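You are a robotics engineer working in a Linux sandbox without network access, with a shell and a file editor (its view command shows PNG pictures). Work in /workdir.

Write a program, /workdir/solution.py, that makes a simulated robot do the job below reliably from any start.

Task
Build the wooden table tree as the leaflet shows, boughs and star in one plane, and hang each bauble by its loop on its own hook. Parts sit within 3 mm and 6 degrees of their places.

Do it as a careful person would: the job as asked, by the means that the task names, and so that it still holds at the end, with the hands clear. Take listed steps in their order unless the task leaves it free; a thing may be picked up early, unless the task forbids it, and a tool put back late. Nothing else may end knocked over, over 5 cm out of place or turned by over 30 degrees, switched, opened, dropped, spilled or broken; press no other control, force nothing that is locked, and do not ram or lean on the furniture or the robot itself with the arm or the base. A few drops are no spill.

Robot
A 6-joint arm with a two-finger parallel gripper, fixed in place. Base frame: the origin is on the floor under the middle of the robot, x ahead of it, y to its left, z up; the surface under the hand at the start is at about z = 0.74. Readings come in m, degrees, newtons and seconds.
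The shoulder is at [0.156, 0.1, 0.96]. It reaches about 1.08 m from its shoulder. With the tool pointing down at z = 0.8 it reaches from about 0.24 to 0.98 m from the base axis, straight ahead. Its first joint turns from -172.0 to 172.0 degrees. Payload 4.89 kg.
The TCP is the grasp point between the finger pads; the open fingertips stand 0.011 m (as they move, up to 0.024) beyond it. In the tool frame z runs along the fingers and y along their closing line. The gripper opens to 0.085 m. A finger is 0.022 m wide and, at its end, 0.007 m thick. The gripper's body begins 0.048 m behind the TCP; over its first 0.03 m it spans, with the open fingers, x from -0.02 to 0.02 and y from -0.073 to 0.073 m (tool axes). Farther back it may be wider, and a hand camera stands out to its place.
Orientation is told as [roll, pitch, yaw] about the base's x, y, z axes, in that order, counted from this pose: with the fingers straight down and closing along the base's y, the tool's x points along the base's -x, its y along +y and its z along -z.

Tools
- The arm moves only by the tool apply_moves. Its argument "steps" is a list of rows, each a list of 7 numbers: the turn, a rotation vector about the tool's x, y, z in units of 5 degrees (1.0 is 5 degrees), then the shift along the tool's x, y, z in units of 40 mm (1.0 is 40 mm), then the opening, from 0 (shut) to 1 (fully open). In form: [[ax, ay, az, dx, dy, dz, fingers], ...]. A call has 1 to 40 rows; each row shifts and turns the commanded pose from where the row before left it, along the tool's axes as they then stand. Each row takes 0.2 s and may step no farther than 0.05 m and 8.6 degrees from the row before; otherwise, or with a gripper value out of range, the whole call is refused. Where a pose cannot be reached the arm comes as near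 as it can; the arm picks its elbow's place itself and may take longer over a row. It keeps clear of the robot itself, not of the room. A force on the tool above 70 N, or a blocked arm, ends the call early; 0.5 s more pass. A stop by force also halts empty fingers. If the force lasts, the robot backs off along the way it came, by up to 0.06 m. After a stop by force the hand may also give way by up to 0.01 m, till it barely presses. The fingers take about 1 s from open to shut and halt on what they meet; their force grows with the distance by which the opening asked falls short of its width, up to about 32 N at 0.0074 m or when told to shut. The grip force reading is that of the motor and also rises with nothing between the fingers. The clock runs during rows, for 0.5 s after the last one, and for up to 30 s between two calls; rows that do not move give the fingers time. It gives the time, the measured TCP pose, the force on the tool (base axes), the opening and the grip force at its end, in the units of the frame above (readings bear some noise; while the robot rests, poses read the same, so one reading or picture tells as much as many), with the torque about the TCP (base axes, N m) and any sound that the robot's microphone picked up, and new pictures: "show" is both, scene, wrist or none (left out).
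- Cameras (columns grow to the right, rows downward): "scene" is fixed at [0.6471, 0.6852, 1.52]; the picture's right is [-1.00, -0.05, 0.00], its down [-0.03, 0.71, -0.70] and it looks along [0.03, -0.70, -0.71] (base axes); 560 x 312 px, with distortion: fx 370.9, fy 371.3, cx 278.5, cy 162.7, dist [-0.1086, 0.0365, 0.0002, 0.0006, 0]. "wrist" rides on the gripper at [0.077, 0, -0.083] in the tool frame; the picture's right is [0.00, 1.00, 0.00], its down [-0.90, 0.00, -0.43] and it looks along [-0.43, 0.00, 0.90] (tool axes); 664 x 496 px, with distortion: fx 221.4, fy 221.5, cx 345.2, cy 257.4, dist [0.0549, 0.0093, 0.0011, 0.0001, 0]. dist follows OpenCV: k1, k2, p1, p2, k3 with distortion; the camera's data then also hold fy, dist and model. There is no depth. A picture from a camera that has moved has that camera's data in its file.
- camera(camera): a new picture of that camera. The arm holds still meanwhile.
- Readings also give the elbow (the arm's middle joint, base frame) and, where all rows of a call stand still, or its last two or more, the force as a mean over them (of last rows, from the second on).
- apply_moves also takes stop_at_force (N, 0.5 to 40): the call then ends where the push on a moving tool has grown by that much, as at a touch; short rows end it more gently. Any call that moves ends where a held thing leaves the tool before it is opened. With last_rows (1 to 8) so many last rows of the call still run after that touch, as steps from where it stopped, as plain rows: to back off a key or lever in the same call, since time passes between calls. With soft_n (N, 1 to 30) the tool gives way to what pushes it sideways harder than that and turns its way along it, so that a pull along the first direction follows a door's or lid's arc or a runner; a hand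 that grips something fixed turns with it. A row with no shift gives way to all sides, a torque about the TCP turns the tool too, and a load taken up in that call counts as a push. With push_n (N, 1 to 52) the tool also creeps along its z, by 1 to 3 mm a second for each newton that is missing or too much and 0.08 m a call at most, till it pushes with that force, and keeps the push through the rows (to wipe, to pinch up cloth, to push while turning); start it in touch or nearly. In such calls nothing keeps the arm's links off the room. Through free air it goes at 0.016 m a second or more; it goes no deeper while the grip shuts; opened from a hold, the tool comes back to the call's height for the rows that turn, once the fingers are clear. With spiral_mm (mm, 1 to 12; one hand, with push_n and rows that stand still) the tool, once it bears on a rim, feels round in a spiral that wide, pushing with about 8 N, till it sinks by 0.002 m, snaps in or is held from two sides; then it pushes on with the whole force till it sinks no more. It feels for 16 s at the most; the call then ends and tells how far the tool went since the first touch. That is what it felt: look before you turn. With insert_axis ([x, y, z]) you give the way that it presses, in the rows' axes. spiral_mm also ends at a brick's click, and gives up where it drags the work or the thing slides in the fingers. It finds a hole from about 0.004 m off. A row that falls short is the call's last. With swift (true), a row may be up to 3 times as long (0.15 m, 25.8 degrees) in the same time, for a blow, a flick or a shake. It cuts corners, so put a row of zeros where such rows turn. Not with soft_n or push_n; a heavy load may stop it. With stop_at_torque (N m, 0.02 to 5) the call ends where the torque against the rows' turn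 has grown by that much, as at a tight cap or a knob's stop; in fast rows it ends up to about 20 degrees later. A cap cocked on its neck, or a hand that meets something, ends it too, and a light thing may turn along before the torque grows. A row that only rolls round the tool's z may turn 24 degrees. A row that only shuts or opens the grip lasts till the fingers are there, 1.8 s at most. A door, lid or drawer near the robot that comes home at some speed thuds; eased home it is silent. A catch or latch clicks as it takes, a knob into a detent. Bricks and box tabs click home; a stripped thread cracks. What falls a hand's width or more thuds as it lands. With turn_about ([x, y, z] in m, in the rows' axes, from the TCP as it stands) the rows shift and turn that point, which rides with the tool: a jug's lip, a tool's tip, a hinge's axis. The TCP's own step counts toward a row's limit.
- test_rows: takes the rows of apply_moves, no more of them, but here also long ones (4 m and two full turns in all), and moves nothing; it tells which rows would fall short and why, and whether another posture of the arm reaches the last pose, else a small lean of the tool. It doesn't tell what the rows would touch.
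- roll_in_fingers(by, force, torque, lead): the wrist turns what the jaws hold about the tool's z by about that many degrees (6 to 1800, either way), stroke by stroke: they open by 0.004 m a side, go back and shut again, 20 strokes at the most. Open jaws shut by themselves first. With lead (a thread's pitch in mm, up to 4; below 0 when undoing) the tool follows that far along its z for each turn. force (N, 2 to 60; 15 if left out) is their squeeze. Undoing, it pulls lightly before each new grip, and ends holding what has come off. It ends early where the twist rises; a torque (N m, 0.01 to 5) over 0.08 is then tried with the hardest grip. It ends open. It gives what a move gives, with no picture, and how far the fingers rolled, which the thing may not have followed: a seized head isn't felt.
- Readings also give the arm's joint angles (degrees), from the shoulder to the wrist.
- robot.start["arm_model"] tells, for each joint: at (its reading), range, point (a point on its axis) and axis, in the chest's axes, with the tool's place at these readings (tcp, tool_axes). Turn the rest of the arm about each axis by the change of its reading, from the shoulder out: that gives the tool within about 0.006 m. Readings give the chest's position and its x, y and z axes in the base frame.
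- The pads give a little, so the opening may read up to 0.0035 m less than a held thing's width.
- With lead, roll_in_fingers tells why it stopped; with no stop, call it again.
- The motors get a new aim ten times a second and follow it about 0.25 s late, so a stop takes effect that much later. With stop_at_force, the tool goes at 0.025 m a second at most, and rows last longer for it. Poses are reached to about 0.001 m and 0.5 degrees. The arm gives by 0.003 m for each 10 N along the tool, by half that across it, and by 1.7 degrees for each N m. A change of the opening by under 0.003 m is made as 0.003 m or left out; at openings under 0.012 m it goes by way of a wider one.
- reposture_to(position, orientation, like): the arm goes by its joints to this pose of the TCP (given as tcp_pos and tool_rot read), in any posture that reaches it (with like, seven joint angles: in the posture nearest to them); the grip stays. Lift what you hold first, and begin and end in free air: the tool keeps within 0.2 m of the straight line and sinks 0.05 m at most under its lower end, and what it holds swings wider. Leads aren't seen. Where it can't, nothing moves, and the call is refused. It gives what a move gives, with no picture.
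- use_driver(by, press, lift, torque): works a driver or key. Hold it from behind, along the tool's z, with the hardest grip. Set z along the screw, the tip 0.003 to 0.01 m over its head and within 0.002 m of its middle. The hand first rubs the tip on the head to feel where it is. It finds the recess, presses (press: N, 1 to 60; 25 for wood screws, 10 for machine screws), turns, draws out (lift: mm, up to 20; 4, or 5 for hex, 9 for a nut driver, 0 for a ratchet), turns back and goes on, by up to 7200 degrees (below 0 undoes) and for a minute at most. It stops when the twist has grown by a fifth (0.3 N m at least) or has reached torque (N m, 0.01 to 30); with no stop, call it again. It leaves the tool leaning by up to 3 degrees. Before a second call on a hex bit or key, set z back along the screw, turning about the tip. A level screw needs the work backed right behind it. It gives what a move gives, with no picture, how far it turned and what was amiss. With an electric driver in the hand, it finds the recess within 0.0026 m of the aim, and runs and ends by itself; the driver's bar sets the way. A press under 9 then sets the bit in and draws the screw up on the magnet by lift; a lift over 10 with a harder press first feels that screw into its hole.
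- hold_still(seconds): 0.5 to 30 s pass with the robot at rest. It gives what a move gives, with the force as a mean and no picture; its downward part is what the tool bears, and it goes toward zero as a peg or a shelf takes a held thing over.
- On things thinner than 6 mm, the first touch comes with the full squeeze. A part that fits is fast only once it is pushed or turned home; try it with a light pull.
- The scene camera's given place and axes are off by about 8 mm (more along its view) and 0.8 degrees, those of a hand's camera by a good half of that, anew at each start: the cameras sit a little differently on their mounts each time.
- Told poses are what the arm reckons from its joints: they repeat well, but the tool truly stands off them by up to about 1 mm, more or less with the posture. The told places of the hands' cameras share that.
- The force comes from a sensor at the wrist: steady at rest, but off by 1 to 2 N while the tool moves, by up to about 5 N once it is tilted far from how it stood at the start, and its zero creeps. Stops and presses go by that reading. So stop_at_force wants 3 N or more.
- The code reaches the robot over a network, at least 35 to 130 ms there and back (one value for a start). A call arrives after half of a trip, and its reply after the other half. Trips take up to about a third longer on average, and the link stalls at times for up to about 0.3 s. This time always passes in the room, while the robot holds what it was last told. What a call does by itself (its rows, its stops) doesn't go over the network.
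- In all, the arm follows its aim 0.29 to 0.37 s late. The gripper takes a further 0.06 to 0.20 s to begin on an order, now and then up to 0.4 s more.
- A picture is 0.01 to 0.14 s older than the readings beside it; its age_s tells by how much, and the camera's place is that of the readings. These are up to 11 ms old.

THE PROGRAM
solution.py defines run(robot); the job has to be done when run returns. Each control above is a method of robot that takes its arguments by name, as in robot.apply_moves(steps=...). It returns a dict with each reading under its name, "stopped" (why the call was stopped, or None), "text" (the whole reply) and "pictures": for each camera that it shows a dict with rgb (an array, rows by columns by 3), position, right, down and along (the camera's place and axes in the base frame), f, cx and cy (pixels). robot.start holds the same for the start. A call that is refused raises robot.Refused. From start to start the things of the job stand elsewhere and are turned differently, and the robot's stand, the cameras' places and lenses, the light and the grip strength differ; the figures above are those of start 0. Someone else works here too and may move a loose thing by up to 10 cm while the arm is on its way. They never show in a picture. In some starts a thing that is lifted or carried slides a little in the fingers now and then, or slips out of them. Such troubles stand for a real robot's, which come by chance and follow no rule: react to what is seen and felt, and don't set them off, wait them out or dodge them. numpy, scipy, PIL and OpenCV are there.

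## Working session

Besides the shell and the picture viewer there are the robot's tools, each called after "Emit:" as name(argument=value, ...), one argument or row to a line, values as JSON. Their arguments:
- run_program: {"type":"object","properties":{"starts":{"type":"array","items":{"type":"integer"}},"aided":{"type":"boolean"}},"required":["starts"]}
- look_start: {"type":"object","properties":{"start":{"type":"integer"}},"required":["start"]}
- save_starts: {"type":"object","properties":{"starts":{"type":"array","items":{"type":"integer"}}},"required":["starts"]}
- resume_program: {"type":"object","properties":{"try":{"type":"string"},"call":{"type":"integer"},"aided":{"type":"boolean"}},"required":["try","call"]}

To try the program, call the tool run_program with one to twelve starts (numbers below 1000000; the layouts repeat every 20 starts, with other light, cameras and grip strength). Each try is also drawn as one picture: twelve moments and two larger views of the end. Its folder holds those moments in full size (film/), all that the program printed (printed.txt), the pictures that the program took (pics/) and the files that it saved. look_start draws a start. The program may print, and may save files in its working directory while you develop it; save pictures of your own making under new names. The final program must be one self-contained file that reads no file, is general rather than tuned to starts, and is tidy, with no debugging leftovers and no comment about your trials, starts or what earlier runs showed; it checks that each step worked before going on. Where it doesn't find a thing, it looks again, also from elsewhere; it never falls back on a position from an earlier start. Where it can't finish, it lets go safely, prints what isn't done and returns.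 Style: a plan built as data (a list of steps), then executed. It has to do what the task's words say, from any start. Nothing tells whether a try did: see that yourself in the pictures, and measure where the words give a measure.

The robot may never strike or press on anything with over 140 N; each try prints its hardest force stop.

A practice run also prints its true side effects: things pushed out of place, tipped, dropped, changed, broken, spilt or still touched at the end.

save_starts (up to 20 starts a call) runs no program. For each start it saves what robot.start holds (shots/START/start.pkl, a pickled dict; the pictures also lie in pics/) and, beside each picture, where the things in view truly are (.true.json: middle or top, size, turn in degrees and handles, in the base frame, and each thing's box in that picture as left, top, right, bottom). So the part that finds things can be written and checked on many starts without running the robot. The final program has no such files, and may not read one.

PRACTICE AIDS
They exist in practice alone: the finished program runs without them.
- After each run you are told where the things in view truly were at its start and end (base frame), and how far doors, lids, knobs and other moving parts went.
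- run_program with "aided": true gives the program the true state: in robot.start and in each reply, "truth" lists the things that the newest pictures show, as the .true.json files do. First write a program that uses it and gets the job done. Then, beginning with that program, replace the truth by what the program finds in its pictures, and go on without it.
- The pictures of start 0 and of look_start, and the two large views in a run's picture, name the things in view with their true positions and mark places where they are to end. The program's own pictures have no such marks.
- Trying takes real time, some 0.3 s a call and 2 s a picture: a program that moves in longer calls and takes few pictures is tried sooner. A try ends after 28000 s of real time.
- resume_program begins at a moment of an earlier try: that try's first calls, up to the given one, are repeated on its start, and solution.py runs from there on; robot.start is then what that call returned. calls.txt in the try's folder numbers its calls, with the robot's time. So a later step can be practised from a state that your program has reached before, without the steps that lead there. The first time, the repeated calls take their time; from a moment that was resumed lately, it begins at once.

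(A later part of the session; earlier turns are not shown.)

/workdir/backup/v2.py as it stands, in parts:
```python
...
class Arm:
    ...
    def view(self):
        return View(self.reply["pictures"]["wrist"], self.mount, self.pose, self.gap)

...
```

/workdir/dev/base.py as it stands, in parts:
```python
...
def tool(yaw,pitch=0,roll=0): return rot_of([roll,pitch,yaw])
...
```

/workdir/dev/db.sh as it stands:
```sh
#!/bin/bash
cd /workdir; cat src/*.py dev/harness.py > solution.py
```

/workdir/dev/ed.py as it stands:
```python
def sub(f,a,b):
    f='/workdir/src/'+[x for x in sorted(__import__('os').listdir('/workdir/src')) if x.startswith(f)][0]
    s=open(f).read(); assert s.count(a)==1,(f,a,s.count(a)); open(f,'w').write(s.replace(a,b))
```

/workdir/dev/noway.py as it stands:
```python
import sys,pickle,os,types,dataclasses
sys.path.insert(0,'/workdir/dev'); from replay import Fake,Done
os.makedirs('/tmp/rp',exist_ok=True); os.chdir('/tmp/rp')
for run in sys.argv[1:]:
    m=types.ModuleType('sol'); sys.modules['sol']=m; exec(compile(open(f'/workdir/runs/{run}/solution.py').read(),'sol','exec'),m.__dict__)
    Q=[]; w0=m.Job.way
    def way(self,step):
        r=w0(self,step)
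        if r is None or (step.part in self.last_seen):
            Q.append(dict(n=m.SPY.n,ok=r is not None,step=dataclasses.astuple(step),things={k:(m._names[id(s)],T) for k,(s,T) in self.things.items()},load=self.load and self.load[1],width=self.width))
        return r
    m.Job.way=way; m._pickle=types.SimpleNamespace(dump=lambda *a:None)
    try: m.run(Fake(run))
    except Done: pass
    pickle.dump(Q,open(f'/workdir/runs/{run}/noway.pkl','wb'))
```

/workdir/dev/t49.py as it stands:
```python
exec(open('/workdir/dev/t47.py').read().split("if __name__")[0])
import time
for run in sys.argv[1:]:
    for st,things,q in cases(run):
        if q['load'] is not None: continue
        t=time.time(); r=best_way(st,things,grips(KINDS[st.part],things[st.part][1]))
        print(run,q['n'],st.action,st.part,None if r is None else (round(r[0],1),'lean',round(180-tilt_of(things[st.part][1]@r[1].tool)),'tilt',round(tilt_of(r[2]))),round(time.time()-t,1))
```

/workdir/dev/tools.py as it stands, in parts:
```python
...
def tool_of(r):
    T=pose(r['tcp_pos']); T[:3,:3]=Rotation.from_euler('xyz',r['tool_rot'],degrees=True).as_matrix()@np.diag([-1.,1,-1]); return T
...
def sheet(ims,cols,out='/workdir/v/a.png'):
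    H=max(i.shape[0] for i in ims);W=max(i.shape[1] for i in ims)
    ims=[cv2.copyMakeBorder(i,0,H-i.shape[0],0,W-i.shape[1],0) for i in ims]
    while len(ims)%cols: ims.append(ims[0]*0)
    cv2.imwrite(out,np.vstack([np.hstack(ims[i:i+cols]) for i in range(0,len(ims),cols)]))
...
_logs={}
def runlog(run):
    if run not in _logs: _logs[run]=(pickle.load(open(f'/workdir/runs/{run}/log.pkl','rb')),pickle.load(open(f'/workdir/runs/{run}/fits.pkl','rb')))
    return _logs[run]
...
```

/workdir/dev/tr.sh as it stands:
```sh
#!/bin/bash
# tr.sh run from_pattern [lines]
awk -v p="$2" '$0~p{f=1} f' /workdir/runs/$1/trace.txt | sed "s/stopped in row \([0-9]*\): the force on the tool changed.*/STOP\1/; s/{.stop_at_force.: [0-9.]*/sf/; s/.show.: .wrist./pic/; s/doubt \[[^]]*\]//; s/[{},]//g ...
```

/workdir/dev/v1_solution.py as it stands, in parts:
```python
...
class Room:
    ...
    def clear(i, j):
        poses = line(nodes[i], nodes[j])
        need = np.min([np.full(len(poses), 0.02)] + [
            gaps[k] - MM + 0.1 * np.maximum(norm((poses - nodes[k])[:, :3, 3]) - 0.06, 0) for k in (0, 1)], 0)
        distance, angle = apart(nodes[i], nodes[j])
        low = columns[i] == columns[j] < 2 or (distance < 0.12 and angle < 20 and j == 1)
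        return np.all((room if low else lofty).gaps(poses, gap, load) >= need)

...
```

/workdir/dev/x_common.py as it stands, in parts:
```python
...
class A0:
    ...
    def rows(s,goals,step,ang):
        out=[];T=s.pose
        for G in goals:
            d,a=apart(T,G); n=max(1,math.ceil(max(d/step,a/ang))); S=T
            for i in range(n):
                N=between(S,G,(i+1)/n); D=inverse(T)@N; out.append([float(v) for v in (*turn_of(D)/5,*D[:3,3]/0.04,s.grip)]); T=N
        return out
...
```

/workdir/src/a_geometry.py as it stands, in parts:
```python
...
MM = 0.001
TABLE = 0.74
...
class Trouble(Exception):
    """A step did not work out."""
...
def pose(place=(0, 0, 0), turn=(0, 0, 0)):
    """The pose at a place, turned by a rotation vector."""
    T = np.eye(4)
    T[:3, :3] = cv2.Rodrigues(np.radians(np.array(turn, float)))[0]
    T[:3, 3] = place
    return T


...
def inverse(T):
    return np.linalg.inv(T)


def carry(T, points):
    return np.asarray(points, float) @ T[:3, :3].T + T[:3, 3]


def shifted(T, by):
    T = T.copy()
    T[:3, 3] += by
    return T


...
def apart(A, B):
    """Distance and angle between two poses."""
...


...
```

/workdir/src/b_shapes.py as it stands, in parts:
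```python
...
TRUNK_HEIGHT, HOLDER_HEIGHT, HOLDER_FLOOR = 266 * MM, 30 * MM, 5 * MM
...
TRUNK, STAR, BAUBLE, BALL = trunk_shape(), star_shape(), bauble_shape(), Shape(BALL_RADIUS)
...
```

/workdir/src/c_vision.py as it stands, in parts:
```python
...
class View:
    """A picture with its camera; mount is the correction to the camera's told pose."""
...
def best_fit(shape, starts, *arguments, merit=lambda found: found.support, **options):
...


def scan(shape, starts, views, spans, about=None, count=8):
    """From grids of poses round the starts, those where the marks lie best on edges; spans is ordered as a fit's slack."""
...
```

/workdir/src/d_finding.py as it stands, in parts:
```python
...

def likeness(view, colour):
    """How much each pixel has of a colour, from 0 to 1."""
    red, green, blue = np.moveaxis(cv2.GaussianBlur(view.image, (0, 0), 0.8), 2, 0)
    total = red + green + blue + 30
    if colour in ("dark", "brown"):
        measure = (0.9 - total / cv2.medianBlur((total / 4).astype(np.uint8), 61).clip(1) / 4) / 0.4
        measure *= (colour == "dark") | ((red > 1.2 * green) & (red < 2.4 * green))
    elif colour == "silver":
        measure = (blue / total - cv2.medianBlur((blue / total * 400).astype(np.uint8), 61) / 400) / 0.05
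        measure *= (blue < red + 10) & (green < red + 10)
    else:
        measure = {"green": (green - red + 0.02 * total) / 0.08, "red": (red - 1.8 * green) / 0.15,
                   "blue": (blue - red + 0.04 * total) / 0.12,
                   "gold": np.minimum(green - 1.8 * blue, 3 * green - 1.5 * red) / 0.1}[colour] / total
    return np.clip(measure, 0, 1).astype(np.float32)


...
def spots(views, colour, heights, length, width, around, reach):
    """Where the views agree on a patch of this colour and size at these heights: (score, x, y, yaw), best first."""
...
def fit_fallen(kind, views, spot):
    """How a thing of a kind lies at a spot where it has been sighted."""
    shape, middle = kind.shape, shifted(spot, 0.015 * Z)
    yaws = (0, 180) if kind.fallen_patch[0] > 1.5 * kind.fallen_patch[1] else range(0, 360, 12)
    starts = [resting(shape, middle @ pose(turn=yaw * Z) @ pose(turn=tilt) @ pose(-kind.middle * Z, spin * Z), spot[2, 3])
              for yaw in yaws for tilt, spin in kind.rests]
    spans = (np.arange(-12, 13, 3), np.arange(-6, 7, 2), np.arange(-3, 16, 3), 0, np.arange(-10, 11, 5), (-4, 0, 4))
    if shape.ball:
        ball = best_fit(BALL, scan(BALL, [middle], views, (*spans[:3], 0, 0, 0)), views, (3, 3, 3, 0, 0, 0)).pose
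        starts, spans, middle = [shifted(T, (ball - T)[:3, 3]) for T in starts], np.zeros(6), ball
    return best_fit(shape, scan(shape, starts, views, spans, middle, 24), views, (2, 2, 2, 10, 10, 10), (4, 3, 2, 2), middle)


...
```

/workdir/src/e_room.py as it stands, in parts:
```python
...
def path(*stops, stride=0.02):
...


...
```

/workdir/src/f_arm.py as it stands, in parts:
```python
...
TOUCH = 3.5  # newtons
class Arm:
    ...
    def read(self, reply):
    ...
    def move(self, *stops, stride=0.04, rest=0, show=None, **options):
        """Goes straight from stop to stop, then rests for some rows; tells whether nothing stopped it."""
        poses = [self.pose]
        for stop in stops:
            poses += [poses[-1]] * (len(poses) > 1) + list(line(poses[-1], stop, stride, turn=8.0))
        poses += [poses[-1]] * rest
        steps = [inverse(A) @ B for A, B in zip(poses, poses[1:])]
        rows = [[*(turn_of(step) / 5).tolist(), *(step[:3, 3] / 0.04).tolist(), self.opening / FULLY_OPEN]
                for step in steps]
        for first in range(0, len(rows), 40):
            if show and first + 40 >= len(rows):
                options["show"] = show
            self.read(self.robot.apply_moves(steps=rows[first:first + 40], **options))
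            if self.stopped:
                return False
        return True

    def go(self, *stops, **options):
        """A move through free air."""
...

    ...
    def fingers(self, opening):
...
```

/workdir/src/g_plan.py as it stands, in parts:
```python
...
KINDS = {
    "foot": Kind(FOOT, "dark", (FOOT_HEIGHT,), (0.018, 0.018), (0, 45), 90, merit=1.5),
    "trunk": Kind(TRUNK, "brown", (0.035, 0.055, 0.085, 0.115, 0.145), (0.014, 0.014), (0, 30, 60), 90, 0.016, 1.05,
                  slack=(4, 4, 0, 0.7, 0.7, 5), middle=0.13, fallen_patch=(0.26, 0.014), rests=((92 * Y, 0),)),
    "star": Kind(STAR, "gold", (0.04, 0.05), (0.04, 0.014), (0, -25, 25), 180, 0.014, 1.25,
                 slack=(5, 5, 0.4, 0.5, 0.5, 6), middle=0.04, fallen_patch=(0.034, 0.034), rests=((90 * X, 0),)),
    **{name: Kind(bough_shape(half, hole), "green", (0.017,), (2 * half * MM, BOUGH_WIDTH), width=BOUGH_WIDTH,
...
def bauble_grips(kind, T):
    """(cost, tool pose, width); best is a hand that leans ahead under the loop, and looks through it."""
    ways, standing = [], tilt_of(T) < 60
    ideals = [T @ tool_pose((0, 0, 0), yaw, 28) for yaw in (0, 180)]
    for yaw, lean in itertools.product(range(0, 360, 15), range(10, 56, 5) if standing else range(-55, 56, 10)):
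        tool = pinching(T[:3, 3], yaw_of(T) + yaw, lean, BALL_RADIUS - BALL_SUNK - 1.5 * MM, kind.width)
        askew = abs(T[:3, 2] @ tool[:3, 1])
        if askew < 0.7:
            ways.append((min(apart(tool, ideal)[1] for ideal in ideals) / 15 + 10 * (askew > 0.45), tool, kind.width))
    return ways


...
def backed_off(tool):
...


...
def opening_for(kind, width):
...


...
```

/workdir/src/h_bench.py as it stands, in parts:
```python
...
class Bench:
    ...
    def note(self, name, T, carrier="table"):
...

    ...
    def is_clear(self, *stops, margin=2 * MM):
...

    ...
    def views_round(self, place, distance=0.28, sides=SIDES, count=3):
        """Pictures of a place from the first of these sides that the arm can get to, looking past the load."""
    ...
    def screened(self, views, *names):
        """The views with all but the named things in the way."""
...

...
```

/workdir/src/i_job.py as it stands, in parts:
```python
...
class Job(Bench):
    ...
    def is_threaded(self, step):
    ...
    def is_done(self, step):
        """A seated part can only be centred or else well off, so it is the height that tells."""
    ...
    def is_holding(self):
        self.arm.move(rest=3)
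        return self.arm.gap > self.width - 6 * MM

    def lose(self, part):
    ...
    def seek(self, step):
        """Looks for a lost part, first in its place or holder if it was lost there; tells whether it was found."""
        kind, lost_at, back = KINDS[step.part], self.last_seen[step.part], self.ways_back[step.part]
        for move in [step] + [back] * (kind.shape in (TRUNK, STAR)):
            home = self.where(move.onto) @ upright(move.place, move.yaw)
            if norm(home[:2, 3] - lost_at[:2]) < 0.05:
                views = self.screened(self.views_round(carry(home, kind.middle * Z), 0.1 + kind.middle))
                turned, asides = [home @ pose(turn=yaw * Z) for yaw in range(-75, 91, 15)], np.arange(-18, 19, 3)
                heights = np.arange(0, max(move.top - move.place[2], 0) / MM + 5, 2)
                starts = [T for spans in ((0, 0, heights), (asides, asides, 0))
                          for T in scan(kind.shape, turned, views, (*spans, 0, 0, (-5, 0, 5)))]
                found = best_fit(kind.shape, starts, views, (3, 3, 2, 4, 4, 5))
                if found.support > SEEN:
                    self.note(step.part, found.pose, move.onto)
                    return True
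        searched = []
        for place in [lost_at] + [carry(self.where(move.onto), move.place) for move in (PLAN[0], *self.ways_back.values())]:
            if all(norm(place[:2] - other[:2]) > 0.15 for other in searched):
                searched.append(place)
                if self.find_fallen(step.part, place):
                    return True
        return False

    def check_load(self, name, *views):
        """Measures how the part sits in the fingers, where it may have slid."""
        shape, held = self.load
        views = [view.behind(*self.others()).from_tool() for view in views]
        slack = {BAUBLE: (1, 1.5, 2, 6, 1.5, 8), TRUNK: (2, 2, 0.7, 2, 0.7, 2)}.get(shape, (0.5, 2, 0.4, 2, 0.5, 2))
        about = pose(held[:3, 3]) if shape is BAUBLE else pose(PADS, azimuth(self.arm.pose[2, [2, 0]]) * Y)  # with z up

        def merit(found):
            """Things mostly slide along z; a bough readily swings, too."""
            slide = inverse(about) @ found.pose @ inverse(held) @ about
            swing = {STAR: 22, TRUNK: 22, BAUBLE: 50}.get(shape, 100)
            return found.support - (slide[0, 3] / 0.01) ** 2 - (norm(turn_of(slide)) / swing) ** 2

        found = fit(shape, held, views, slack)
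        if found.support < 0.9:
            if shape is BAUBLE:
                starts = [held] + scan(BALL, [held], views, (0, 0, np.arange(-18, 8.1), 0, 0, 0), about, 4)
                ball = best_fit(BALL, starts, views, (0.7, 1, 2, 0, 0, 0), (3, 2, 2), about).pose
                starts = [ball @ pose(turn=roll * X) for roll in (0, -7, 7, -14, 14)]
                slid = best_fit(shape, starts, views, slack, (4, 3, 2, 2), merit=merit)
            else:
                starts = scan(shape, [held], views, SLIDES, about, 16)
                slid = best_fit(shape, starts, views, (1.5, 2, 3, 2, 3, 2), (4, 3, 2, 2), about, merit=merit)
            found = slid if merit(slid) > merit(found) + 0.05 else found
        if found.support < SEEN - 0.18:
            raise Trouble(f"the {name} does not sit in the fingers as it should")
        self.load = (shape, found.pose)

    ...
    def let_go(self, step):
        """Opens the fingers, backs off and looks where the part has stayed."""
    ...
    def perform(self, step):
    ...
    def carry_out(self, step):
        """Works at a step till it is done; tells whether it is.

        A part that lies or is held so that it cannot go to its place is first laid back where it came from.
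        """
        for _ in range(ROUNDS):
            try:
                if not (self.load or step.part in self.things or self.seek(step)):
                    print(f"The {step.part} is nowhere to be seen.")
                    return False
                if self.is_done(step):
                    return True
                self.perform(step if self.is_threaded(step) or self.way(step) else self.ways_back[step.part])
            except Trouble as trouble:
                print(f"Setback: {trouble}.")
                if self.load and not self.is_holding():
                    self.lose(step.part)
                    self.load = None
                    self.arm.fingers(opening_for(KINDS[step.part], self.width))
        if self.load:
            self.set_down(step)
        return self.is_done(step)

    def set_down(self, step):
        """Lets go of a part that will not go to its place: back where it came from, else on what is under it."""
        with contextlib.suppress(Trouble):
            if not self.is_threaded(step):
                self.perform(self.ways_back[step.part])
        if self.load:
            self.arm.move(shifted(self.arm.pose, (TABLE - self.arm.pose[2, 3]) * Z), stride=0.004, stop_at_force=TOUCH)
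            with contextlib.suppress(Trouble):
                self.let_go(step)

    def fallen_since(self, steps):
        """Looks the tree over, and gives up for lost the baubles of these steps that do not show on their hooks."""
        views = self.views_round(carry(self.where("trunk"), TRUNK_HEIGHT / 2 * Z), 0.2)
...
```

```bash
cd /workdir; bash dev/tr.sh 025_start60 "@@ DROP trunk" 36; bash dev/tr.sh 026_start70 "@@ DROP trunk" 400 | grep -v "^ #" | head -30
```

```text
@@ DROP trunk share 1.00 at [0.8873 -0.0888 0.9101]
 #18 t=73.3 5r [887.3 -88.8 910. ] F[0.2 -0.8 1.6] gap 0.0244 
 #19 t=75.2 3r [887.3 -88.8 910.1] F[0.2 -0.8 1.7] gap 0.0156 
 #20 t=76.1 1r 'show': 'both' [887.3 -88.8 910.1] F[-0.1 -0.8 1.8] gap 0.0156 
@@ now [([0.882 -0.084 0.902] -131.0 8)]
== seat trunk after #20
 way seat trunk cost 0.00 lean 47 grip [ -0. -1.23 115.09] att [ 0. 0. 90.] 0.0s
 #21 t=80.9 18r pic [569.6 18.9 941.6] F[0.0 -0.7 0.9] gap 0.0156 
 #22 t=82.5 4r pic [575.4 -20.8 941.9] F[-0.6 -0.3 0.7] gap 0.0156 
 fit3 TRUNK v2 sup 0.46 moved [-0.06 -2.16 -0.35] [-1.6 -0.37 0.07] -> [84.16 -0.06 79.03] yaw 90.22 up [-40.98 -0.37]
 fit4 TRUNK v2 sup 0.87 moved [-0.52 -4.85 -6.55] [-2.8 0.05 -0.44] -> [ 97.13 -0.52 102.17] yaw 90.30 up [-36.57 0.06]
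 load SLID [ -0.52 -10.35 -25.58] [-7.6 0.03 -0.44]
 fit5 FOOT v2 sup 0.86 moved [-0.03 0.48 0. ] [ 0. 0. -0.14] -> [592.87 2.72 740. ] yaw 9.06 up [0. 0.]
 fit6 FOOT_HOLE v2 sup 1.00 moved [-0.04 -0. 0. ] [ 0. 0. -0.04] -> [592.83 2.71 740. ] yaw 9.01 up [0. 0.]
 way seat trunk cost 0.00 lean 40 grip [ 0.44 -9.56 140.65] att [ 0. 0. 90.] 0.0s
 #23 t=85.1 4r pic [594.8 48.9 946.7] F[-1.1 -0.8 0.6] gap 0.0156 
 #24 t=86.9 5r pic [609.3 -40. 946.3] F[-0.8 -0.1 0.6] gap 0.0156 
 fit7 TRUNK v2 sup 0.95 moved [ 0.29 -0.9 -1.26] [-1.02 -0.03 0.16] -> [ 97.25 -0.24 103.72] yaw 90.19 up [-35.78 0.04]
 load [ 0.29 -0.9 -1.26] [-1.02 -0.03 0.16]
 fit8 FOOT v2 sup 0.89 moved [ 0.11 -0.09 0. ] [0. 0. 0.13] -> [592.95 2.64 740. ] yaw 9.14 up [0. 0.]
 fit9 FOOT_HOLE v2 sup 1.00 moved [-0.08 0. 0. ] [ 0. 0. -0.22] -> [592.87 2.63 740. ] yaw 8.92 up [0. 0.]
 way seat trunk cost 0.00 lean 39 grip [ 0.2 -11.18 141.74] att [ 0. 0. 90.] 0.0s
 #25 t=88.5 3r [604.8 4.5 947. ] F[-0.8 -0.9 1.4] gap 0.0156 
 #26 t=90.2 5r sf [604. 4.4 926.4] F[-0.2 -0.4 0.4] gap 0.0156 
 #27 t=91.5 3r pic [604. 4.4 926.6] F[-0.2 -0.5 0.8] gap 0.0156 
 fit10 TRUNK v1 sup 0.93 moved [ 0.14 -0.19 -0.03] [ 0.12 -0.01 -0. ] -> [ 97.12 -0.1 103.86] yaw 90.20 up [-35.87 0.03]
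 load [ 0.14 -0.19 -0.03] [ 0.12 -0.01 -0. ]
 #28 t=92.7 2r [603.5 4.3 920.2] F[-0.3 -0.4 0.5] gap 0.0156 
 #29 t=93.8 2r [603.8 4.5 921.1] F[-0.6 -1.1 0.7] gap 0.0156 
 #30 t=96.5 10r sf [603.7 4.4 910.2] F[-0.8 0.0 0.9] gap 0.0156 
 #31 t=98.5 5r sf [603.2 4.4 892.2] F[-0.5 -0.4 1.6] gap 0.0156 STOP5
 #32 t=100.6 7r sf [603.1 4.1 889.1] F[-1.0 -1.0 1.7] gap 0.0156 STOP7
 #33 t=101.9 3r pic [603.6 4.2 889.2] F[-2.8 -1.0 0.5] gap 0.0156 
 fit11 TRUNK v1 sup 0.91 moved [ 0.03 0.03 -0.13] [-0.05 -0.02 0.05] -> [ 97.22 -0.06 103.95] yaw 90.17 up [-35.83 0.01]
 load [ 0.03 0.03 -0.13] [-0.05 -0.02 0.05]
== let_go trunk after #33
@@ DROP trunk share 0.28 at [0.8527 -0.0784 1.0301]
@@ now [([0.709 -0.032 0.748] -107.0 92)]
!! seat: stopped in row 6: the held thing left the tool; the commanded pose is now the measured one
== seek trunk after #23
 fit3 TRUNK v3 sup 0.41 moved [-1.46 0.8 0.71] [0.51 0.55 2.82] -> [892.62 -76.4 745.71] yaw -69.38 up [-0.3 -0.69]
== find_fallen trunk after #26
 sightings ['[949.66 210.93 740. ] yaw 138.00 up [0. 0.]' '[1021.66 228.93 776. ] yaw 42.00 up [0. 0.]' '[1072.66 267.93 776. ] yaw 138.00 up [0. 0.]' '[916.66 177.93 776
 sightings ['[928.66 240.93 740. ] yaw 138.00 up [0. 0.]' '[1000.66 216.93 766. ] yaw 138.00 up [0. 0.]' '[1102.66 300.93 740. ] yaw 42.00 up [0. 0.]' '[1051.66 261.93 76
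 fit4 TRUNK v3 sup 0.53 moved [12.96 -5.53 -0.12] [-2.71 -3.72 14.7 ] -> [1029.53 153.35 755.22] yaw -141.47 up [-41.33 39.63]
 sightings ['[928.66 240.93 740. ] yaw 138.00 up [0. 0.]' '[994.66 174.93 740. ] yaw 138.00 up [0. 0.]' '[976.66 237.93 766. ] yaw 138.00 up [0. 0.]'] 3.8s
 fit5 TRUNK v3 sup 0.50 moved [2.32 2.69 0.64] [ 2.09 0.93 16.07] -> [1019.68 163.42 754.58] yaw -140.08 up [-41.24 39.74]
 sightings ['[1246.66 312.93 740. ] yaw 0.00 up [0. 0.]'] 1.9s
 fit6 TRUNK v3 sup 0.47 moved [ 3.07 0.75 -1.78] [ 0.22 -0.85 2.69] -> [1104.38 328.85 779.11] yaw 164.01 up [56.06 -4.21]
== find_fallen trunk after #38
 sightings ['[699.31 -42.33 740. ] yaw 162.00 up [0. 0.]' '[ 315.31 -279.33 766. ] yaw 138.00 up [0. 0.]' '[ 267.31 -237.33 766. ] yaw 138.00 up [0. 0.]'] 1.8s
 sightings [] 1.7s
 sightings ['[ 456.31 -114.33 766. ] yaw 90.00 up [0. 0.]'] 1.6s
 fit7 TRUNK v3 sup 0.35 moved [2.6 0.08 0.2 ] [ 0.18 -1.15 2.51] -> [ 449.2 -254.95 768.28] yaw 118.86 up [ 4.2 56.99]
 sightings ['[444.31 -60.33 766. ] yaw 90.00 up [0. 0.]'] 2.2s
 fit8 TRUNK v3 sup 0.35 moved [-1.19 0.14 0.17] [-0.11 0.33 0.82] -> [439.41 78.07 777.36] yaw 74.61 up [ 4.11 -57.1 ]
== find_fallen trunk after #50
 sightings ['[928.32 239.61 740. ] yaw 138.00 up [0. 0.]' '[787.32 -42.39 740. ] yaw 162.00 up [0. 0.]' '[739.32 -27.39 740. ] yaw 162.00 up [0. 0.]' '[841.32 -60.39 740.
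 sightings ['[928.32 239.61 740. ] yaw 138.00 up [0. 0.]' '[997.32 218.61 766. ] yaw 138.00 up [0. 0.]' '[1069.32 263.61 766. ] yaw 0.00 up [0. 0.]'] 3.3s
 fit9 TRUNK v3 sup 0.53 moved [ 1.32 2.45 -0.7 ] [ -0.12 1.2 -13.85] -> [839.43 343.25 755.52] yaw -128.70 up [ 39.76 -41.21]
 sightings [] 1.7s
 sightings [] 1.6s
== find_fallen trunk after #62
 sightings ['[807.29 387.38 776. ] yaw 54.00 up [0. 0.]' '[837.29 429.38 776. ] yaw 54.00 up [0. 0.]' '[921.29 243.38 740. ] yaw 132.00 up [0. 0.]' '[1131.29 264.38 776. 
 sightings ['[876.29 294.38 740. ] yaw 132.00 up [0. 0.]' '[918.29 246.38 740. ] yaw 132.00 up [0. 0.]'] 2.6s
 fit10 TRUNK v3 sup 0.48 moved [13.99 -2.78 -0.65] [-1.21 -4.81 9.73] -> [980.97 204.89 754.21] yaw -149.61 up [-41.71 39.17]
```

```bash
cd /workdir; bash dev/tr.sh 026_start71 "@@ DROP star" 400 | grep -v "^ #" | head -14; (python dev/noway.py 026_start69 026_start72 >/dev/null &  python dev/noway.py 026_start76 > /dev/null; wait); python dev/t47.py 026_start69 026_start72 026_start76
```

```text
@@ DROP star share 0.98 at [0.6981 -0.213 1.0997]
@@ now [([0.698 -0.211 0.812] 86.0 0)]
!! seat: stopped in row 6: the held thing left the tool; the commanded pose is now the measured one
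== seek star after #103
 fit52 STAR v3 sup 0.43 moved [-2.33 -2.86 0.43] [-2.09 1.94 0.42] -> [ 652.52 -233.5 990.6 ] yaw 46.37 up [-0.14 2.81]
== find_fallen star after #106
 sightings ['[ 720.13 -253.75 766. ] yaw 0.00 up [0. 0.]'] 1.0s
 sightings ['[ 701.13 -221.75 776. ] yaw 0.00 up [0. 0.]'] 1.1s
 fit53 STAR v3 sup 0.40 moved [ 2.31 -1.71 -0.19] [-0.89 0.08 11.21] -> [ 715.46 -186.72 781.42] yaw -20.90 up [-19.42 -53.83]
== find_fallen star after #112
 sightings ['[994.64 206.3 776. ] yaw 0.00 up [0. 0.]' '[ 670.64 -276.7 766. ] yaw 0.00 up [0. 0.]' '[943.64 236.3 776. ] yaw 0.00 up [0. 0.]' '[ 688.64 -222.7 776. ] yaw
 sightings ['[1002.64 217.3 766. ] yaw 0.00 up [0. 0.]' '[957.64 265.3 766. ] yaw 0.00 up [0. 0.]'] 1.8s
 fit54 STAR v3 sup 0.42 moved [0.81 0.06 0.12] [-1.53 0.95 1.46] -> [1031.89 175.67 780.63] yaw -150.88 up [-27.47 50.13]
 sightings ['[ 708.64 -211.7 776. ] yaw 0.00 up [0. 0.]'] 0.9s
026_start69 147 red bauble 1 [436.82 -97.43 754.47] yaw -84.66 up [-53.15  12.67] tilt 108 holds 144 takeable 1 best 0.8
   by thing {'board': np.float64(0.8)}
026_start72 110 star [ 730.92 -280.39  747.01] yaw -70.77 up [-54.1  -18.87] tilt 90 holds 5 takeable 0 best -13.1
   by thing {'leaflet': np.float64(-13.1), 'board': np.float64(2.5)}
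026_start76 76 long bough [853.21 145.65 752.49] yaw 138.79 up [37.75 43.1 ] tilt 90 holds 14 takeable 0 best -5.0
   by thing {'medium bough': np.float64(-0.0), 'trunk': np.float64(-5.0)}
```

```bash
cd /workdir; cat > /tmp/v.py <<'EOF'
exec(open('/workdir/dev/tools.py').read())
L=runlog('026_start70')[0]; ims=[]
for n in (27,28,29,42,43,44):
    im=L[n]['pictures']['wrist']['rgb'][...,::-1]; ims.append(cv2.resize(np.ascontiguousarray(im),None,fx=.66,fy=.66,interpolation=cv2.INTER_AREA))
sheet(ims,3)
EOF
python /tmp/v.py
```

```text
(no output)
```

View /workdir/v/a.png

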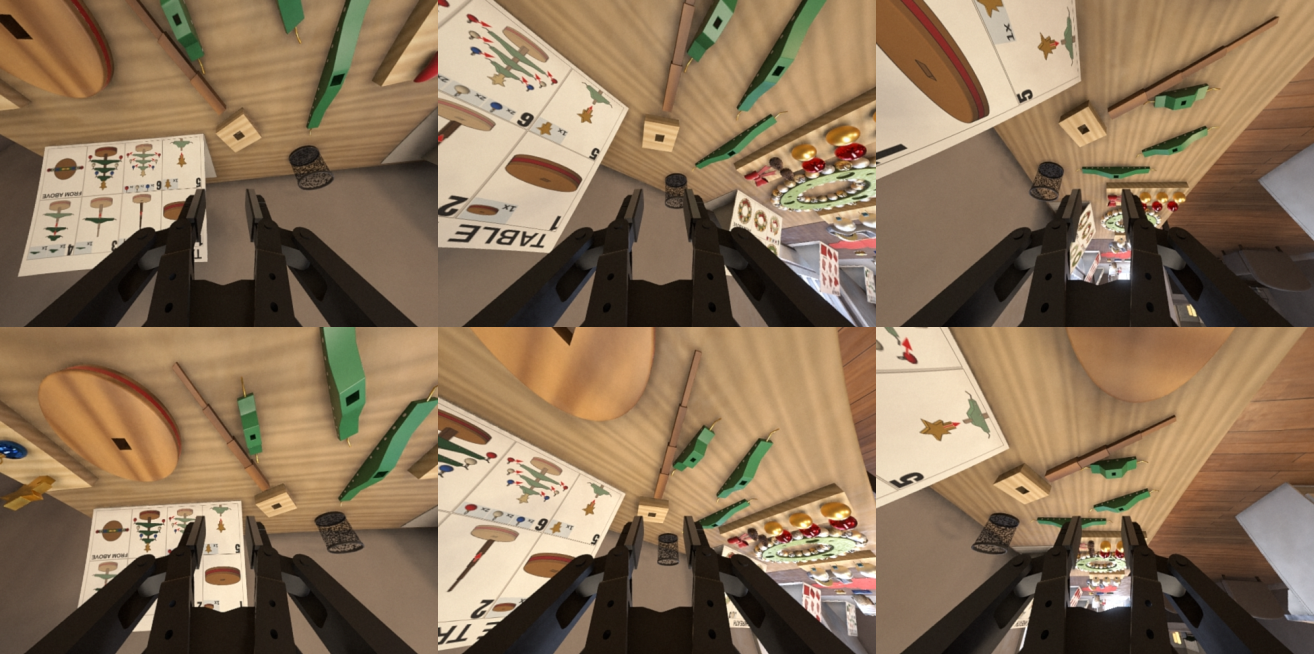

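```bash
cd /workdir; cat > /tmp/e.py <<'EOF'
exec(open('dev/ed.py').read())
sub('g_','''        askew = abs(T[:3, 2] @ tool[:3, 1])
        if askew < 0.7:
            ways.append((min(apart(tool, ideal)[1] for ideal in ideals) / 15 + 10 * (askew > 0.45), tool, kind.width))''',
'''        askew = max(abs(T[:3, 2] @ tool[:3, 1]) - 0.45, 0)  # a finger may then brush the loop
        ways.append((min(apart(tool, ideal)[1] for ideal in ideals) / 15 + 50 * askew, tool, kind.width))''')
sub('g_','''itertools.product(range(0, 360, 15), range(10, 56, 5) if standing else range(-55, 56, 10))''','''itertools.product(range(0, 360, 10), range(10, 56, 5) if standing else range(-50, 51, 10))''')
EOF
python /tmp/e.py; python dev/t49.py 025_start66 025_start67 025_start68 026_start69; ls runs/018*/drops.pkl | wc -l; grep -h "DROP trunk" runs/018*/trace.txt | cut -c1-150
```

```text
025_start66 185 hang silver bauble 1 None 1.1
025_start66 185 lay silver bauble 1 None 1.6
025_start66 214 hang blue bauble 1 None 5.3
025_start66 214 lay blue bauble 1 (np.float64(34.8), 'lean', 10, 'tilt', 100) 11.5
025_start67 156 hang red bauble 1 None 6.5
025_start67 156 lay red bauble 1 (np.float64(18.1), 'lean', 10, 'tilt', 75) 10.5
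025_start68 161 hang red bauble 1 (np.float64(11.0), 'lean', 10, 'tilt', 33) 1.6
025_start68 161 lay red bauble 1 (np.float64(11.6), 'lean', 10, 'tilt', 36) 4.9
025_start68 248 hang blue bauble 2 None 2.4
025_start68 248 lay blue bauble 2 (np.float64(37.8), 'lean', 50, 'tilt', 100) 2.1
026_start69 147 hang red bauble 1 None 14.6
026_start69 147 lay red bauble 1 (np.float64(35.6), 'lean', 10, 'tilt', 75) 49.0
4
```

```bash
cd /workdir; cat > /tmp/v.py <<'EOF'
exec(open('/workdir/dev/tools.py').read())
def brown2(view):
    red, green, blue = np.moveaxis(cv2.GaussianBlur(view.image, (0, 0), 0.8), 2, 0)
    total = red + green + blue + 30
    r=(red-green)/total
    m=(r-cv2.medianBlur((r*800).clip(0,255).astype(np.uint8),61)/800)/0.04
    dark=(1.1 - total / cv2.medianBlur((total / 4).astype(np.uint8), 61).clip(1) / 4) / 0.25
    return (np.clip(m,0,1)*np.clip(dark,0,1)*(red<2.2*green)).astype(np.float32)
ims=[]
for run,ns in (('026_start70',(27,44)),('024_start64',(3,5)),('024_start73',(4,)),('024_start63',(4,))):
    L=runlog(run)[0]
    for n in ns:
        r=L[n]; v=View(r['pictures']['wrist'],None,tool_of(r),r['finger_gap'])
        for im in (v.image[...,::-1],np.dstack([likeness(v,'brown')*255]*3),np.dstack([brown2(v)*255]*3)): ims.append(cv2.resize(im.astype(np.uint8)[:380],None,fx=.4,fy=.4,interpolation=cv2.INTER_AREA))
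sheet(ims,6)
EOF
python /tmp/v.py
```

```text
(no output)
```

View /workdir/v/a.png

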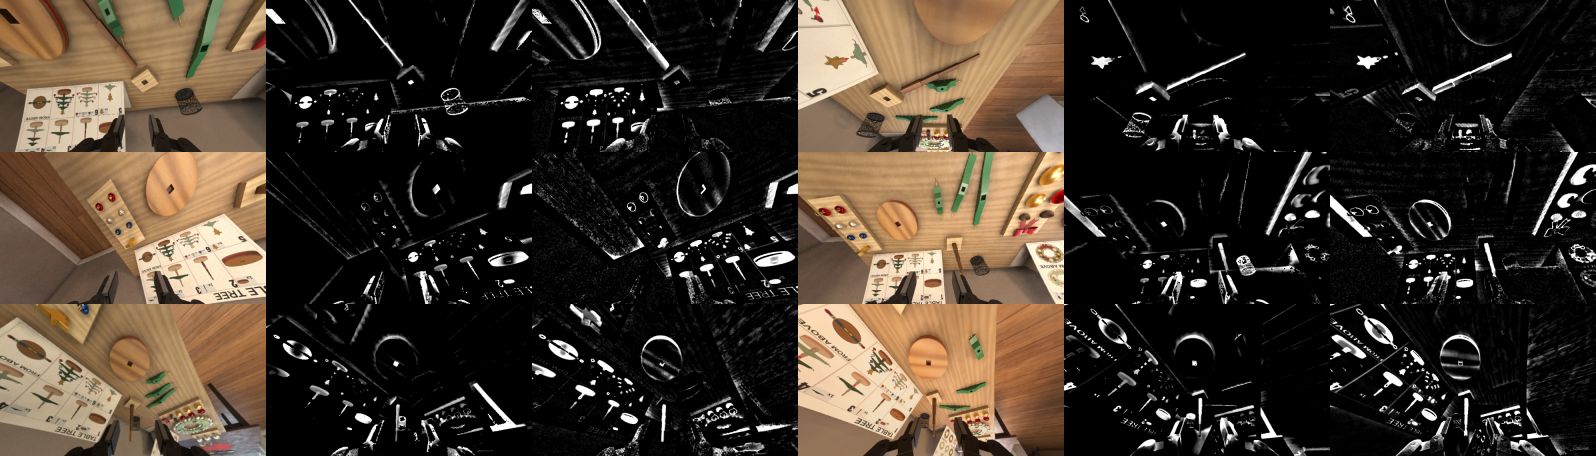

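```bash
cd /workdir; cat > dev/t50.py <<'EOF'
exec(open('/workdir/dev/tools.py').read())
old=likeness
def new(view,colour):
    if colour!='brown': return old(view,colour)
    red, green, blue = np.moveaxis(cv2.GaussianBlur(view.image, (0, 0), 0.8), 2, 0)
    total = red + green + blue + 30
    r=(red-green)/total
    m=(r-cv2.medianBlur((r*800).clip(0,255).astype(np.uint8),61)/800)/0.04
    dark=(1.1 - total / cv2.medianBlur((total / 4).astype(np.uint8), 61).clip(1) / 4) / 0.25
    return (np.clip(m,0,1)*np.clip(dark,0,1)*(red<2.2*green)).astype(np.float32)
def mount_of(run):
    L,F=runlog(run); n,cam,_=F[0]['views'][0]; return inverse(View(L[n]['pictures']['wrist']).told)@cam
def V(run,ns):
    L=runlog(run)[0]; m=mount_of(run); return [View(L[n]['pictures']['wrist'],m,tool_of(L[n]),L[n]['finger_gap']) for n in ns]
if __name__=='__main__':
  for ns,c in (((27,28,29),(.853,-.078)),((42,43,44),(.709,-.032))):
    for likeness in (old,new): print([ (round(s[0],2),round(s[1],3),round(s[2],3),s[3]) for s in spots(V('026_start70',ns),'brown',[.755],.26,.014,c,.35)[:3]])
  for run in sorted(os.path.basename(p) for p in glob.glob('runs/02[346]_*')):
    L=runlog(run)[0]; ns=[r['n'] for r in L[1:] if 'wrist' in r.get('pictures',{})][:4]
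    ts=[t for r in L[:12] for t in r.get('truth',[])]; tr=[t for t in ts if t['name']=='stepped tree trunk'][0]['centre']; ft=[t for t in ts if 'foot' in t['name']][0]['centre']
    out=[]
    for likeness in (old,new):
        S=spots(V(run,ns),'brown',TABLE+HOLDER_FLOOR+np.array(KINDS['trunk'].heights),.014,.014,ft,.55)
        k=[i for i,s in enumerate(S) if math.hypot(s[1]-tr[0],s[2]-tr[1])<.012]
        out.append((k[0],round(float(S[k[0]][0]),2),round(float(S[0 if k[0] else 1][0]),2)) if k else None)
    print(run,out); _logs.clear()
EOF
python dev/t50.py 2>&1 | sed 's/np\.[a-z0-9]*//g'
```

```text
[((0.38), (0.965), (0.196), (138)), ((0.26), (0.704), (-0.044), (162)), ((0.23), (1.064), (0.259), (36))]
[((0.37), (0.713), (-0.038), (162)), ((0.28), (0.962), (0.217), (132)), ((0.25), (0.659), (-0.344), (48))]
[((0.29), (0.89), (0.257), (132)), ((0.22), (0.941), (0.206), (138)), ((0.18), (0.701), (-0.043), (162))]
[((0.29), (0.761), (-0.049), (168)), ((0.22), (0.803), (-0.061), (168)), ((0.22), (0.839), (-0.073), (162))]
023_start43 [(0, 0.49, 0.3), (0, 0.57, 0.39)]
023_start48 [(0, 0.48, 0.26), (0, 0.51, 0.31)]
023_start49 [(0, 0.57, 0.33), (0, 0.54, 0.31)]
023_start50 [(0, 0.56, 0.44), (0, 0.58, 0.5)]
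023_start51 [(0, 0.54, 0.5), (0, 0.6, 0.45)]
023_start52 [(0, 0.48, 0.31), (0, 0.58, 0.36)]
023_start54 [(0, 0.45, 0.29), (0, 0.57, 0.27)]
023_start56 [(0, 0.57, 0.3), (0, 0.58, 0.42)]
023_start57 [(0, 0.57, 0.25), (0, 0.61, 0.34)]
023_start59 [(0, 0.42, 0.29), (0, 0.59, 0.35)]
024_start57 [(0, 0.58, 0.25), (0, 0.61, 0.35)]
024_start59 [(0, 0.43, 0.28), (0, 0.59, 0.35)]
024_start63 [(0, 0.59, 0.28), (0, 0.58, 0.45)]
024_start64 [(0, 0.51, 0.49), (0, 0.55, 0.3)]
024_start65 [(0, 0.59, 0.29), (0, 0.58, 0.3)]
024_start73 [(4, 0.38, 0.61), (0, 0.55, 0.37)]
024_start75 [(0, 0.59, 0.57), (0, 0.61, 0.5)]
024_start78 [(0, 0.62, 0.51), (0, 0.61, 0.42)]
026_start69 [(0, 0.59, 0.39), (0, 0.58, 0.44)]
026_start70 [(0, 0.57, 0.5), (0, 0.59, 0.49)]
026_start71 [(1, 0.46, 0.5), (0, 0.59, 0.34)]
026_start72 [(0, 0.51, 0.28), (0, 0.58, 0.33)]
026_start74 [(0, 0.56, 0.35), (0, 0.56, 0.3)]
026_start76 [(0, 0.58, 0.28), (0, 0.58, 0.35)]
026_start77 [(0, 0.52, 0.28), (0, 0.58, 0.33)]
026_start79 [(0, 0.46, 0.41), (0, 0.6, 0.31)]
```

```bash
cd /workdir; cat > /tmp/e.py <<'EOF'
exec(open('dev/ed.py').read())
sub('d_f','''def likeness(view, colour):
    """How much each pixel has of a colour, from 0 to 1."""
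    red, green, blue = np.moveaxis(cv2.GaussianBlur(view.image, (0, 0), 0.8), 2, 0)
    total = red + green + blue + 30
    if colour in ("dark", "brown"):
        measure = (0.9 - total / cv2.medianBlur((total / 4).astype(np.uint8), 61).clip(1) / 4) / 0.4
        measure *= (colour == "dark") | ((red > 1.2 * green) & (red < 2.4 * green))
    elif colour == "silver":
        measure = (blue / total - cv2.medianBlur((blue / total * 400).astype(np.uint8), 61) / 400) / 0.05
        measure *= (blue < red + 10) & (green < red + 10)
''','''def background(values, most):
    """What is usual round each pixel, for values from 0 to the most."""
    return cv2.medianBlur(np.clip(values * 255 / most, 1, 255).astype(np.uint8), 61) * (most / 255)


def likeness(view, colour):
    """How much each pixel has of a colour, from 0 to 1."""
    red, green, blue = np.moveaxis(cv2.GaussianBlur(view.image, (0, 0), 0.8), 2, 0)
    total = red + green + blue + 30
    if colour == "dark":
        measure = (0.9 - total / background(total, 1020)) / 0.4
    elif colour == "brown":
        warmth, shade = (red - green) / total, np.clip((1.1 - total / background(total, 1020)) / 0.25, 0, 1)
        measure = np.minimum((warmth - background(warmth, 0.32)) / 0.04, 1) * shade * (red < 2.2 * green)
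    elif colour == "silver":
        measure = (blue / total - background(blue / total, 0.64)) / 0.05 * (blue < red + 10) * (green < red + 10)
''')
sub('d_f','''    spans = (np.arange(-12, 13, 3), np.arange(-6, 7, 2),''','''    along = 12 + 0.2 * kind.fallen_patch[0] / MM
    spans = (np.arange(-along, along, 4), np.arange(-6, 7, 2),''')
sub('d_f','''ball = best_fit(BALL, scan(BALL, [middle], views, (*spans[:3], 0, 0, 0))''','''ball = best_fit(BALL, scan(BALL, [middle], views, (*[np.arange(-12, 13, 2)] * 3, 0, 0, 0))''')
sub('g_','''fallen_patch=(0.034, 0.034), rests=((90 * X, 0),)),''','''fallen_patch=(0.034, 0.034), rests=((90 * X, 0), (0 * X, 0))),''')
sub('i_','''        return self.arm.gap > self.width - 6 * MM
''','''        return self.arm.gap > self.width - 3 * MM
''')
sub('i_','''                views = self.screened(self.views_round(carry(home, kind.middle * Z), 0.1 + kind.middle))
''','''                self.note(step.part, home, move.onto)
                views = self.views_round(carry(home, kind.middle * Z), 0.1 + kind.middle)
                del self.things[step.part]
''')
sub('i_','''                turned, asides = [home''','''                views = self.screened(views)
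                turned, asides = [home''')
sub('i_','''                if self.load and not self.is_holding():
                    self.lose(step.part)
                    self.load = None
                    self.arm.fingers(opening_for(KINDS[step.part], self.width))
        if self.load:
            self.set_down(step)
        return self.is_done(step)

    def set_down(self, step):
        """Lets go of a part that will not go to its place: back where it came from, else on what is under it."""
        with contextlib.suppress(Trouble):
            if not self.is_threaded(step):
                self.perform(self.ways_back[step.part])
        if self.load:
            self.arm.move(shifted(self.arm.pose, (TABLE - self.arm.pose[2, 3]) * Z), stride=0.004, stop_at_force=TOUCH)
            with contextlib.suppress(Trouble):
                self.let_go(step)
''','''                if self.load and not self.is_holding():
                    self.set_down(step.part)
        if self.load and not self.is_threaded(step):
            with contextlib.suppress(Trouble):
                self.perform(self.ways_back[step.part])
        if self.load:
            self.set_down(step.part)
        return self.is_done(step)

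    def set_down(self, part):
        """Lowers whatever is still between the fingers onto what is under it, and lets go."""
        arm = self.arm
        if arm.gap > 3 * MM:
            arm.move(shifted(arm.pose, (TABLE - arm.pose[2, 3]) * Z), stride=0.004, stop_at_force=TOUCH)
        self.lose(part)
        self.load = None
        arm.fingers(opening_for(KINDS[part], self.width))
        if self.is_clear(backed_off(arm.pose)):
            arm.move(backed_off(arm.pose), stride=0.012)
''')
sub('f_','''            self.read(self.robot.apply_moves(steps=rows[first:first + 40], **options))
            if self.stopped:
''','''            self.read(self.robot.apply_moves(steps=rows[first:first + 40], **options))
            if self.stopped:
''')
sub('i_','''        shape, held = self.load
        views = [view.behind''','''        shape, held = self.load
        if self.arm.gap < self.width - 3 * MM:
            raise Trouble(f"the {name} has slipped")
        views = [view.behind''')
EOF
python /tmp/e.py; grep -n "is_holding" src/*.py
```

```text
src/i_job.py:69:    def is_holding(self):
src/i_job.py:296:            if self.is_holding():
src/i_job.py:329:                if self.load and not self.is_holding():
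```

```bash
cd /workdir; bash dev/db.sh
```

```text
(no output)
```

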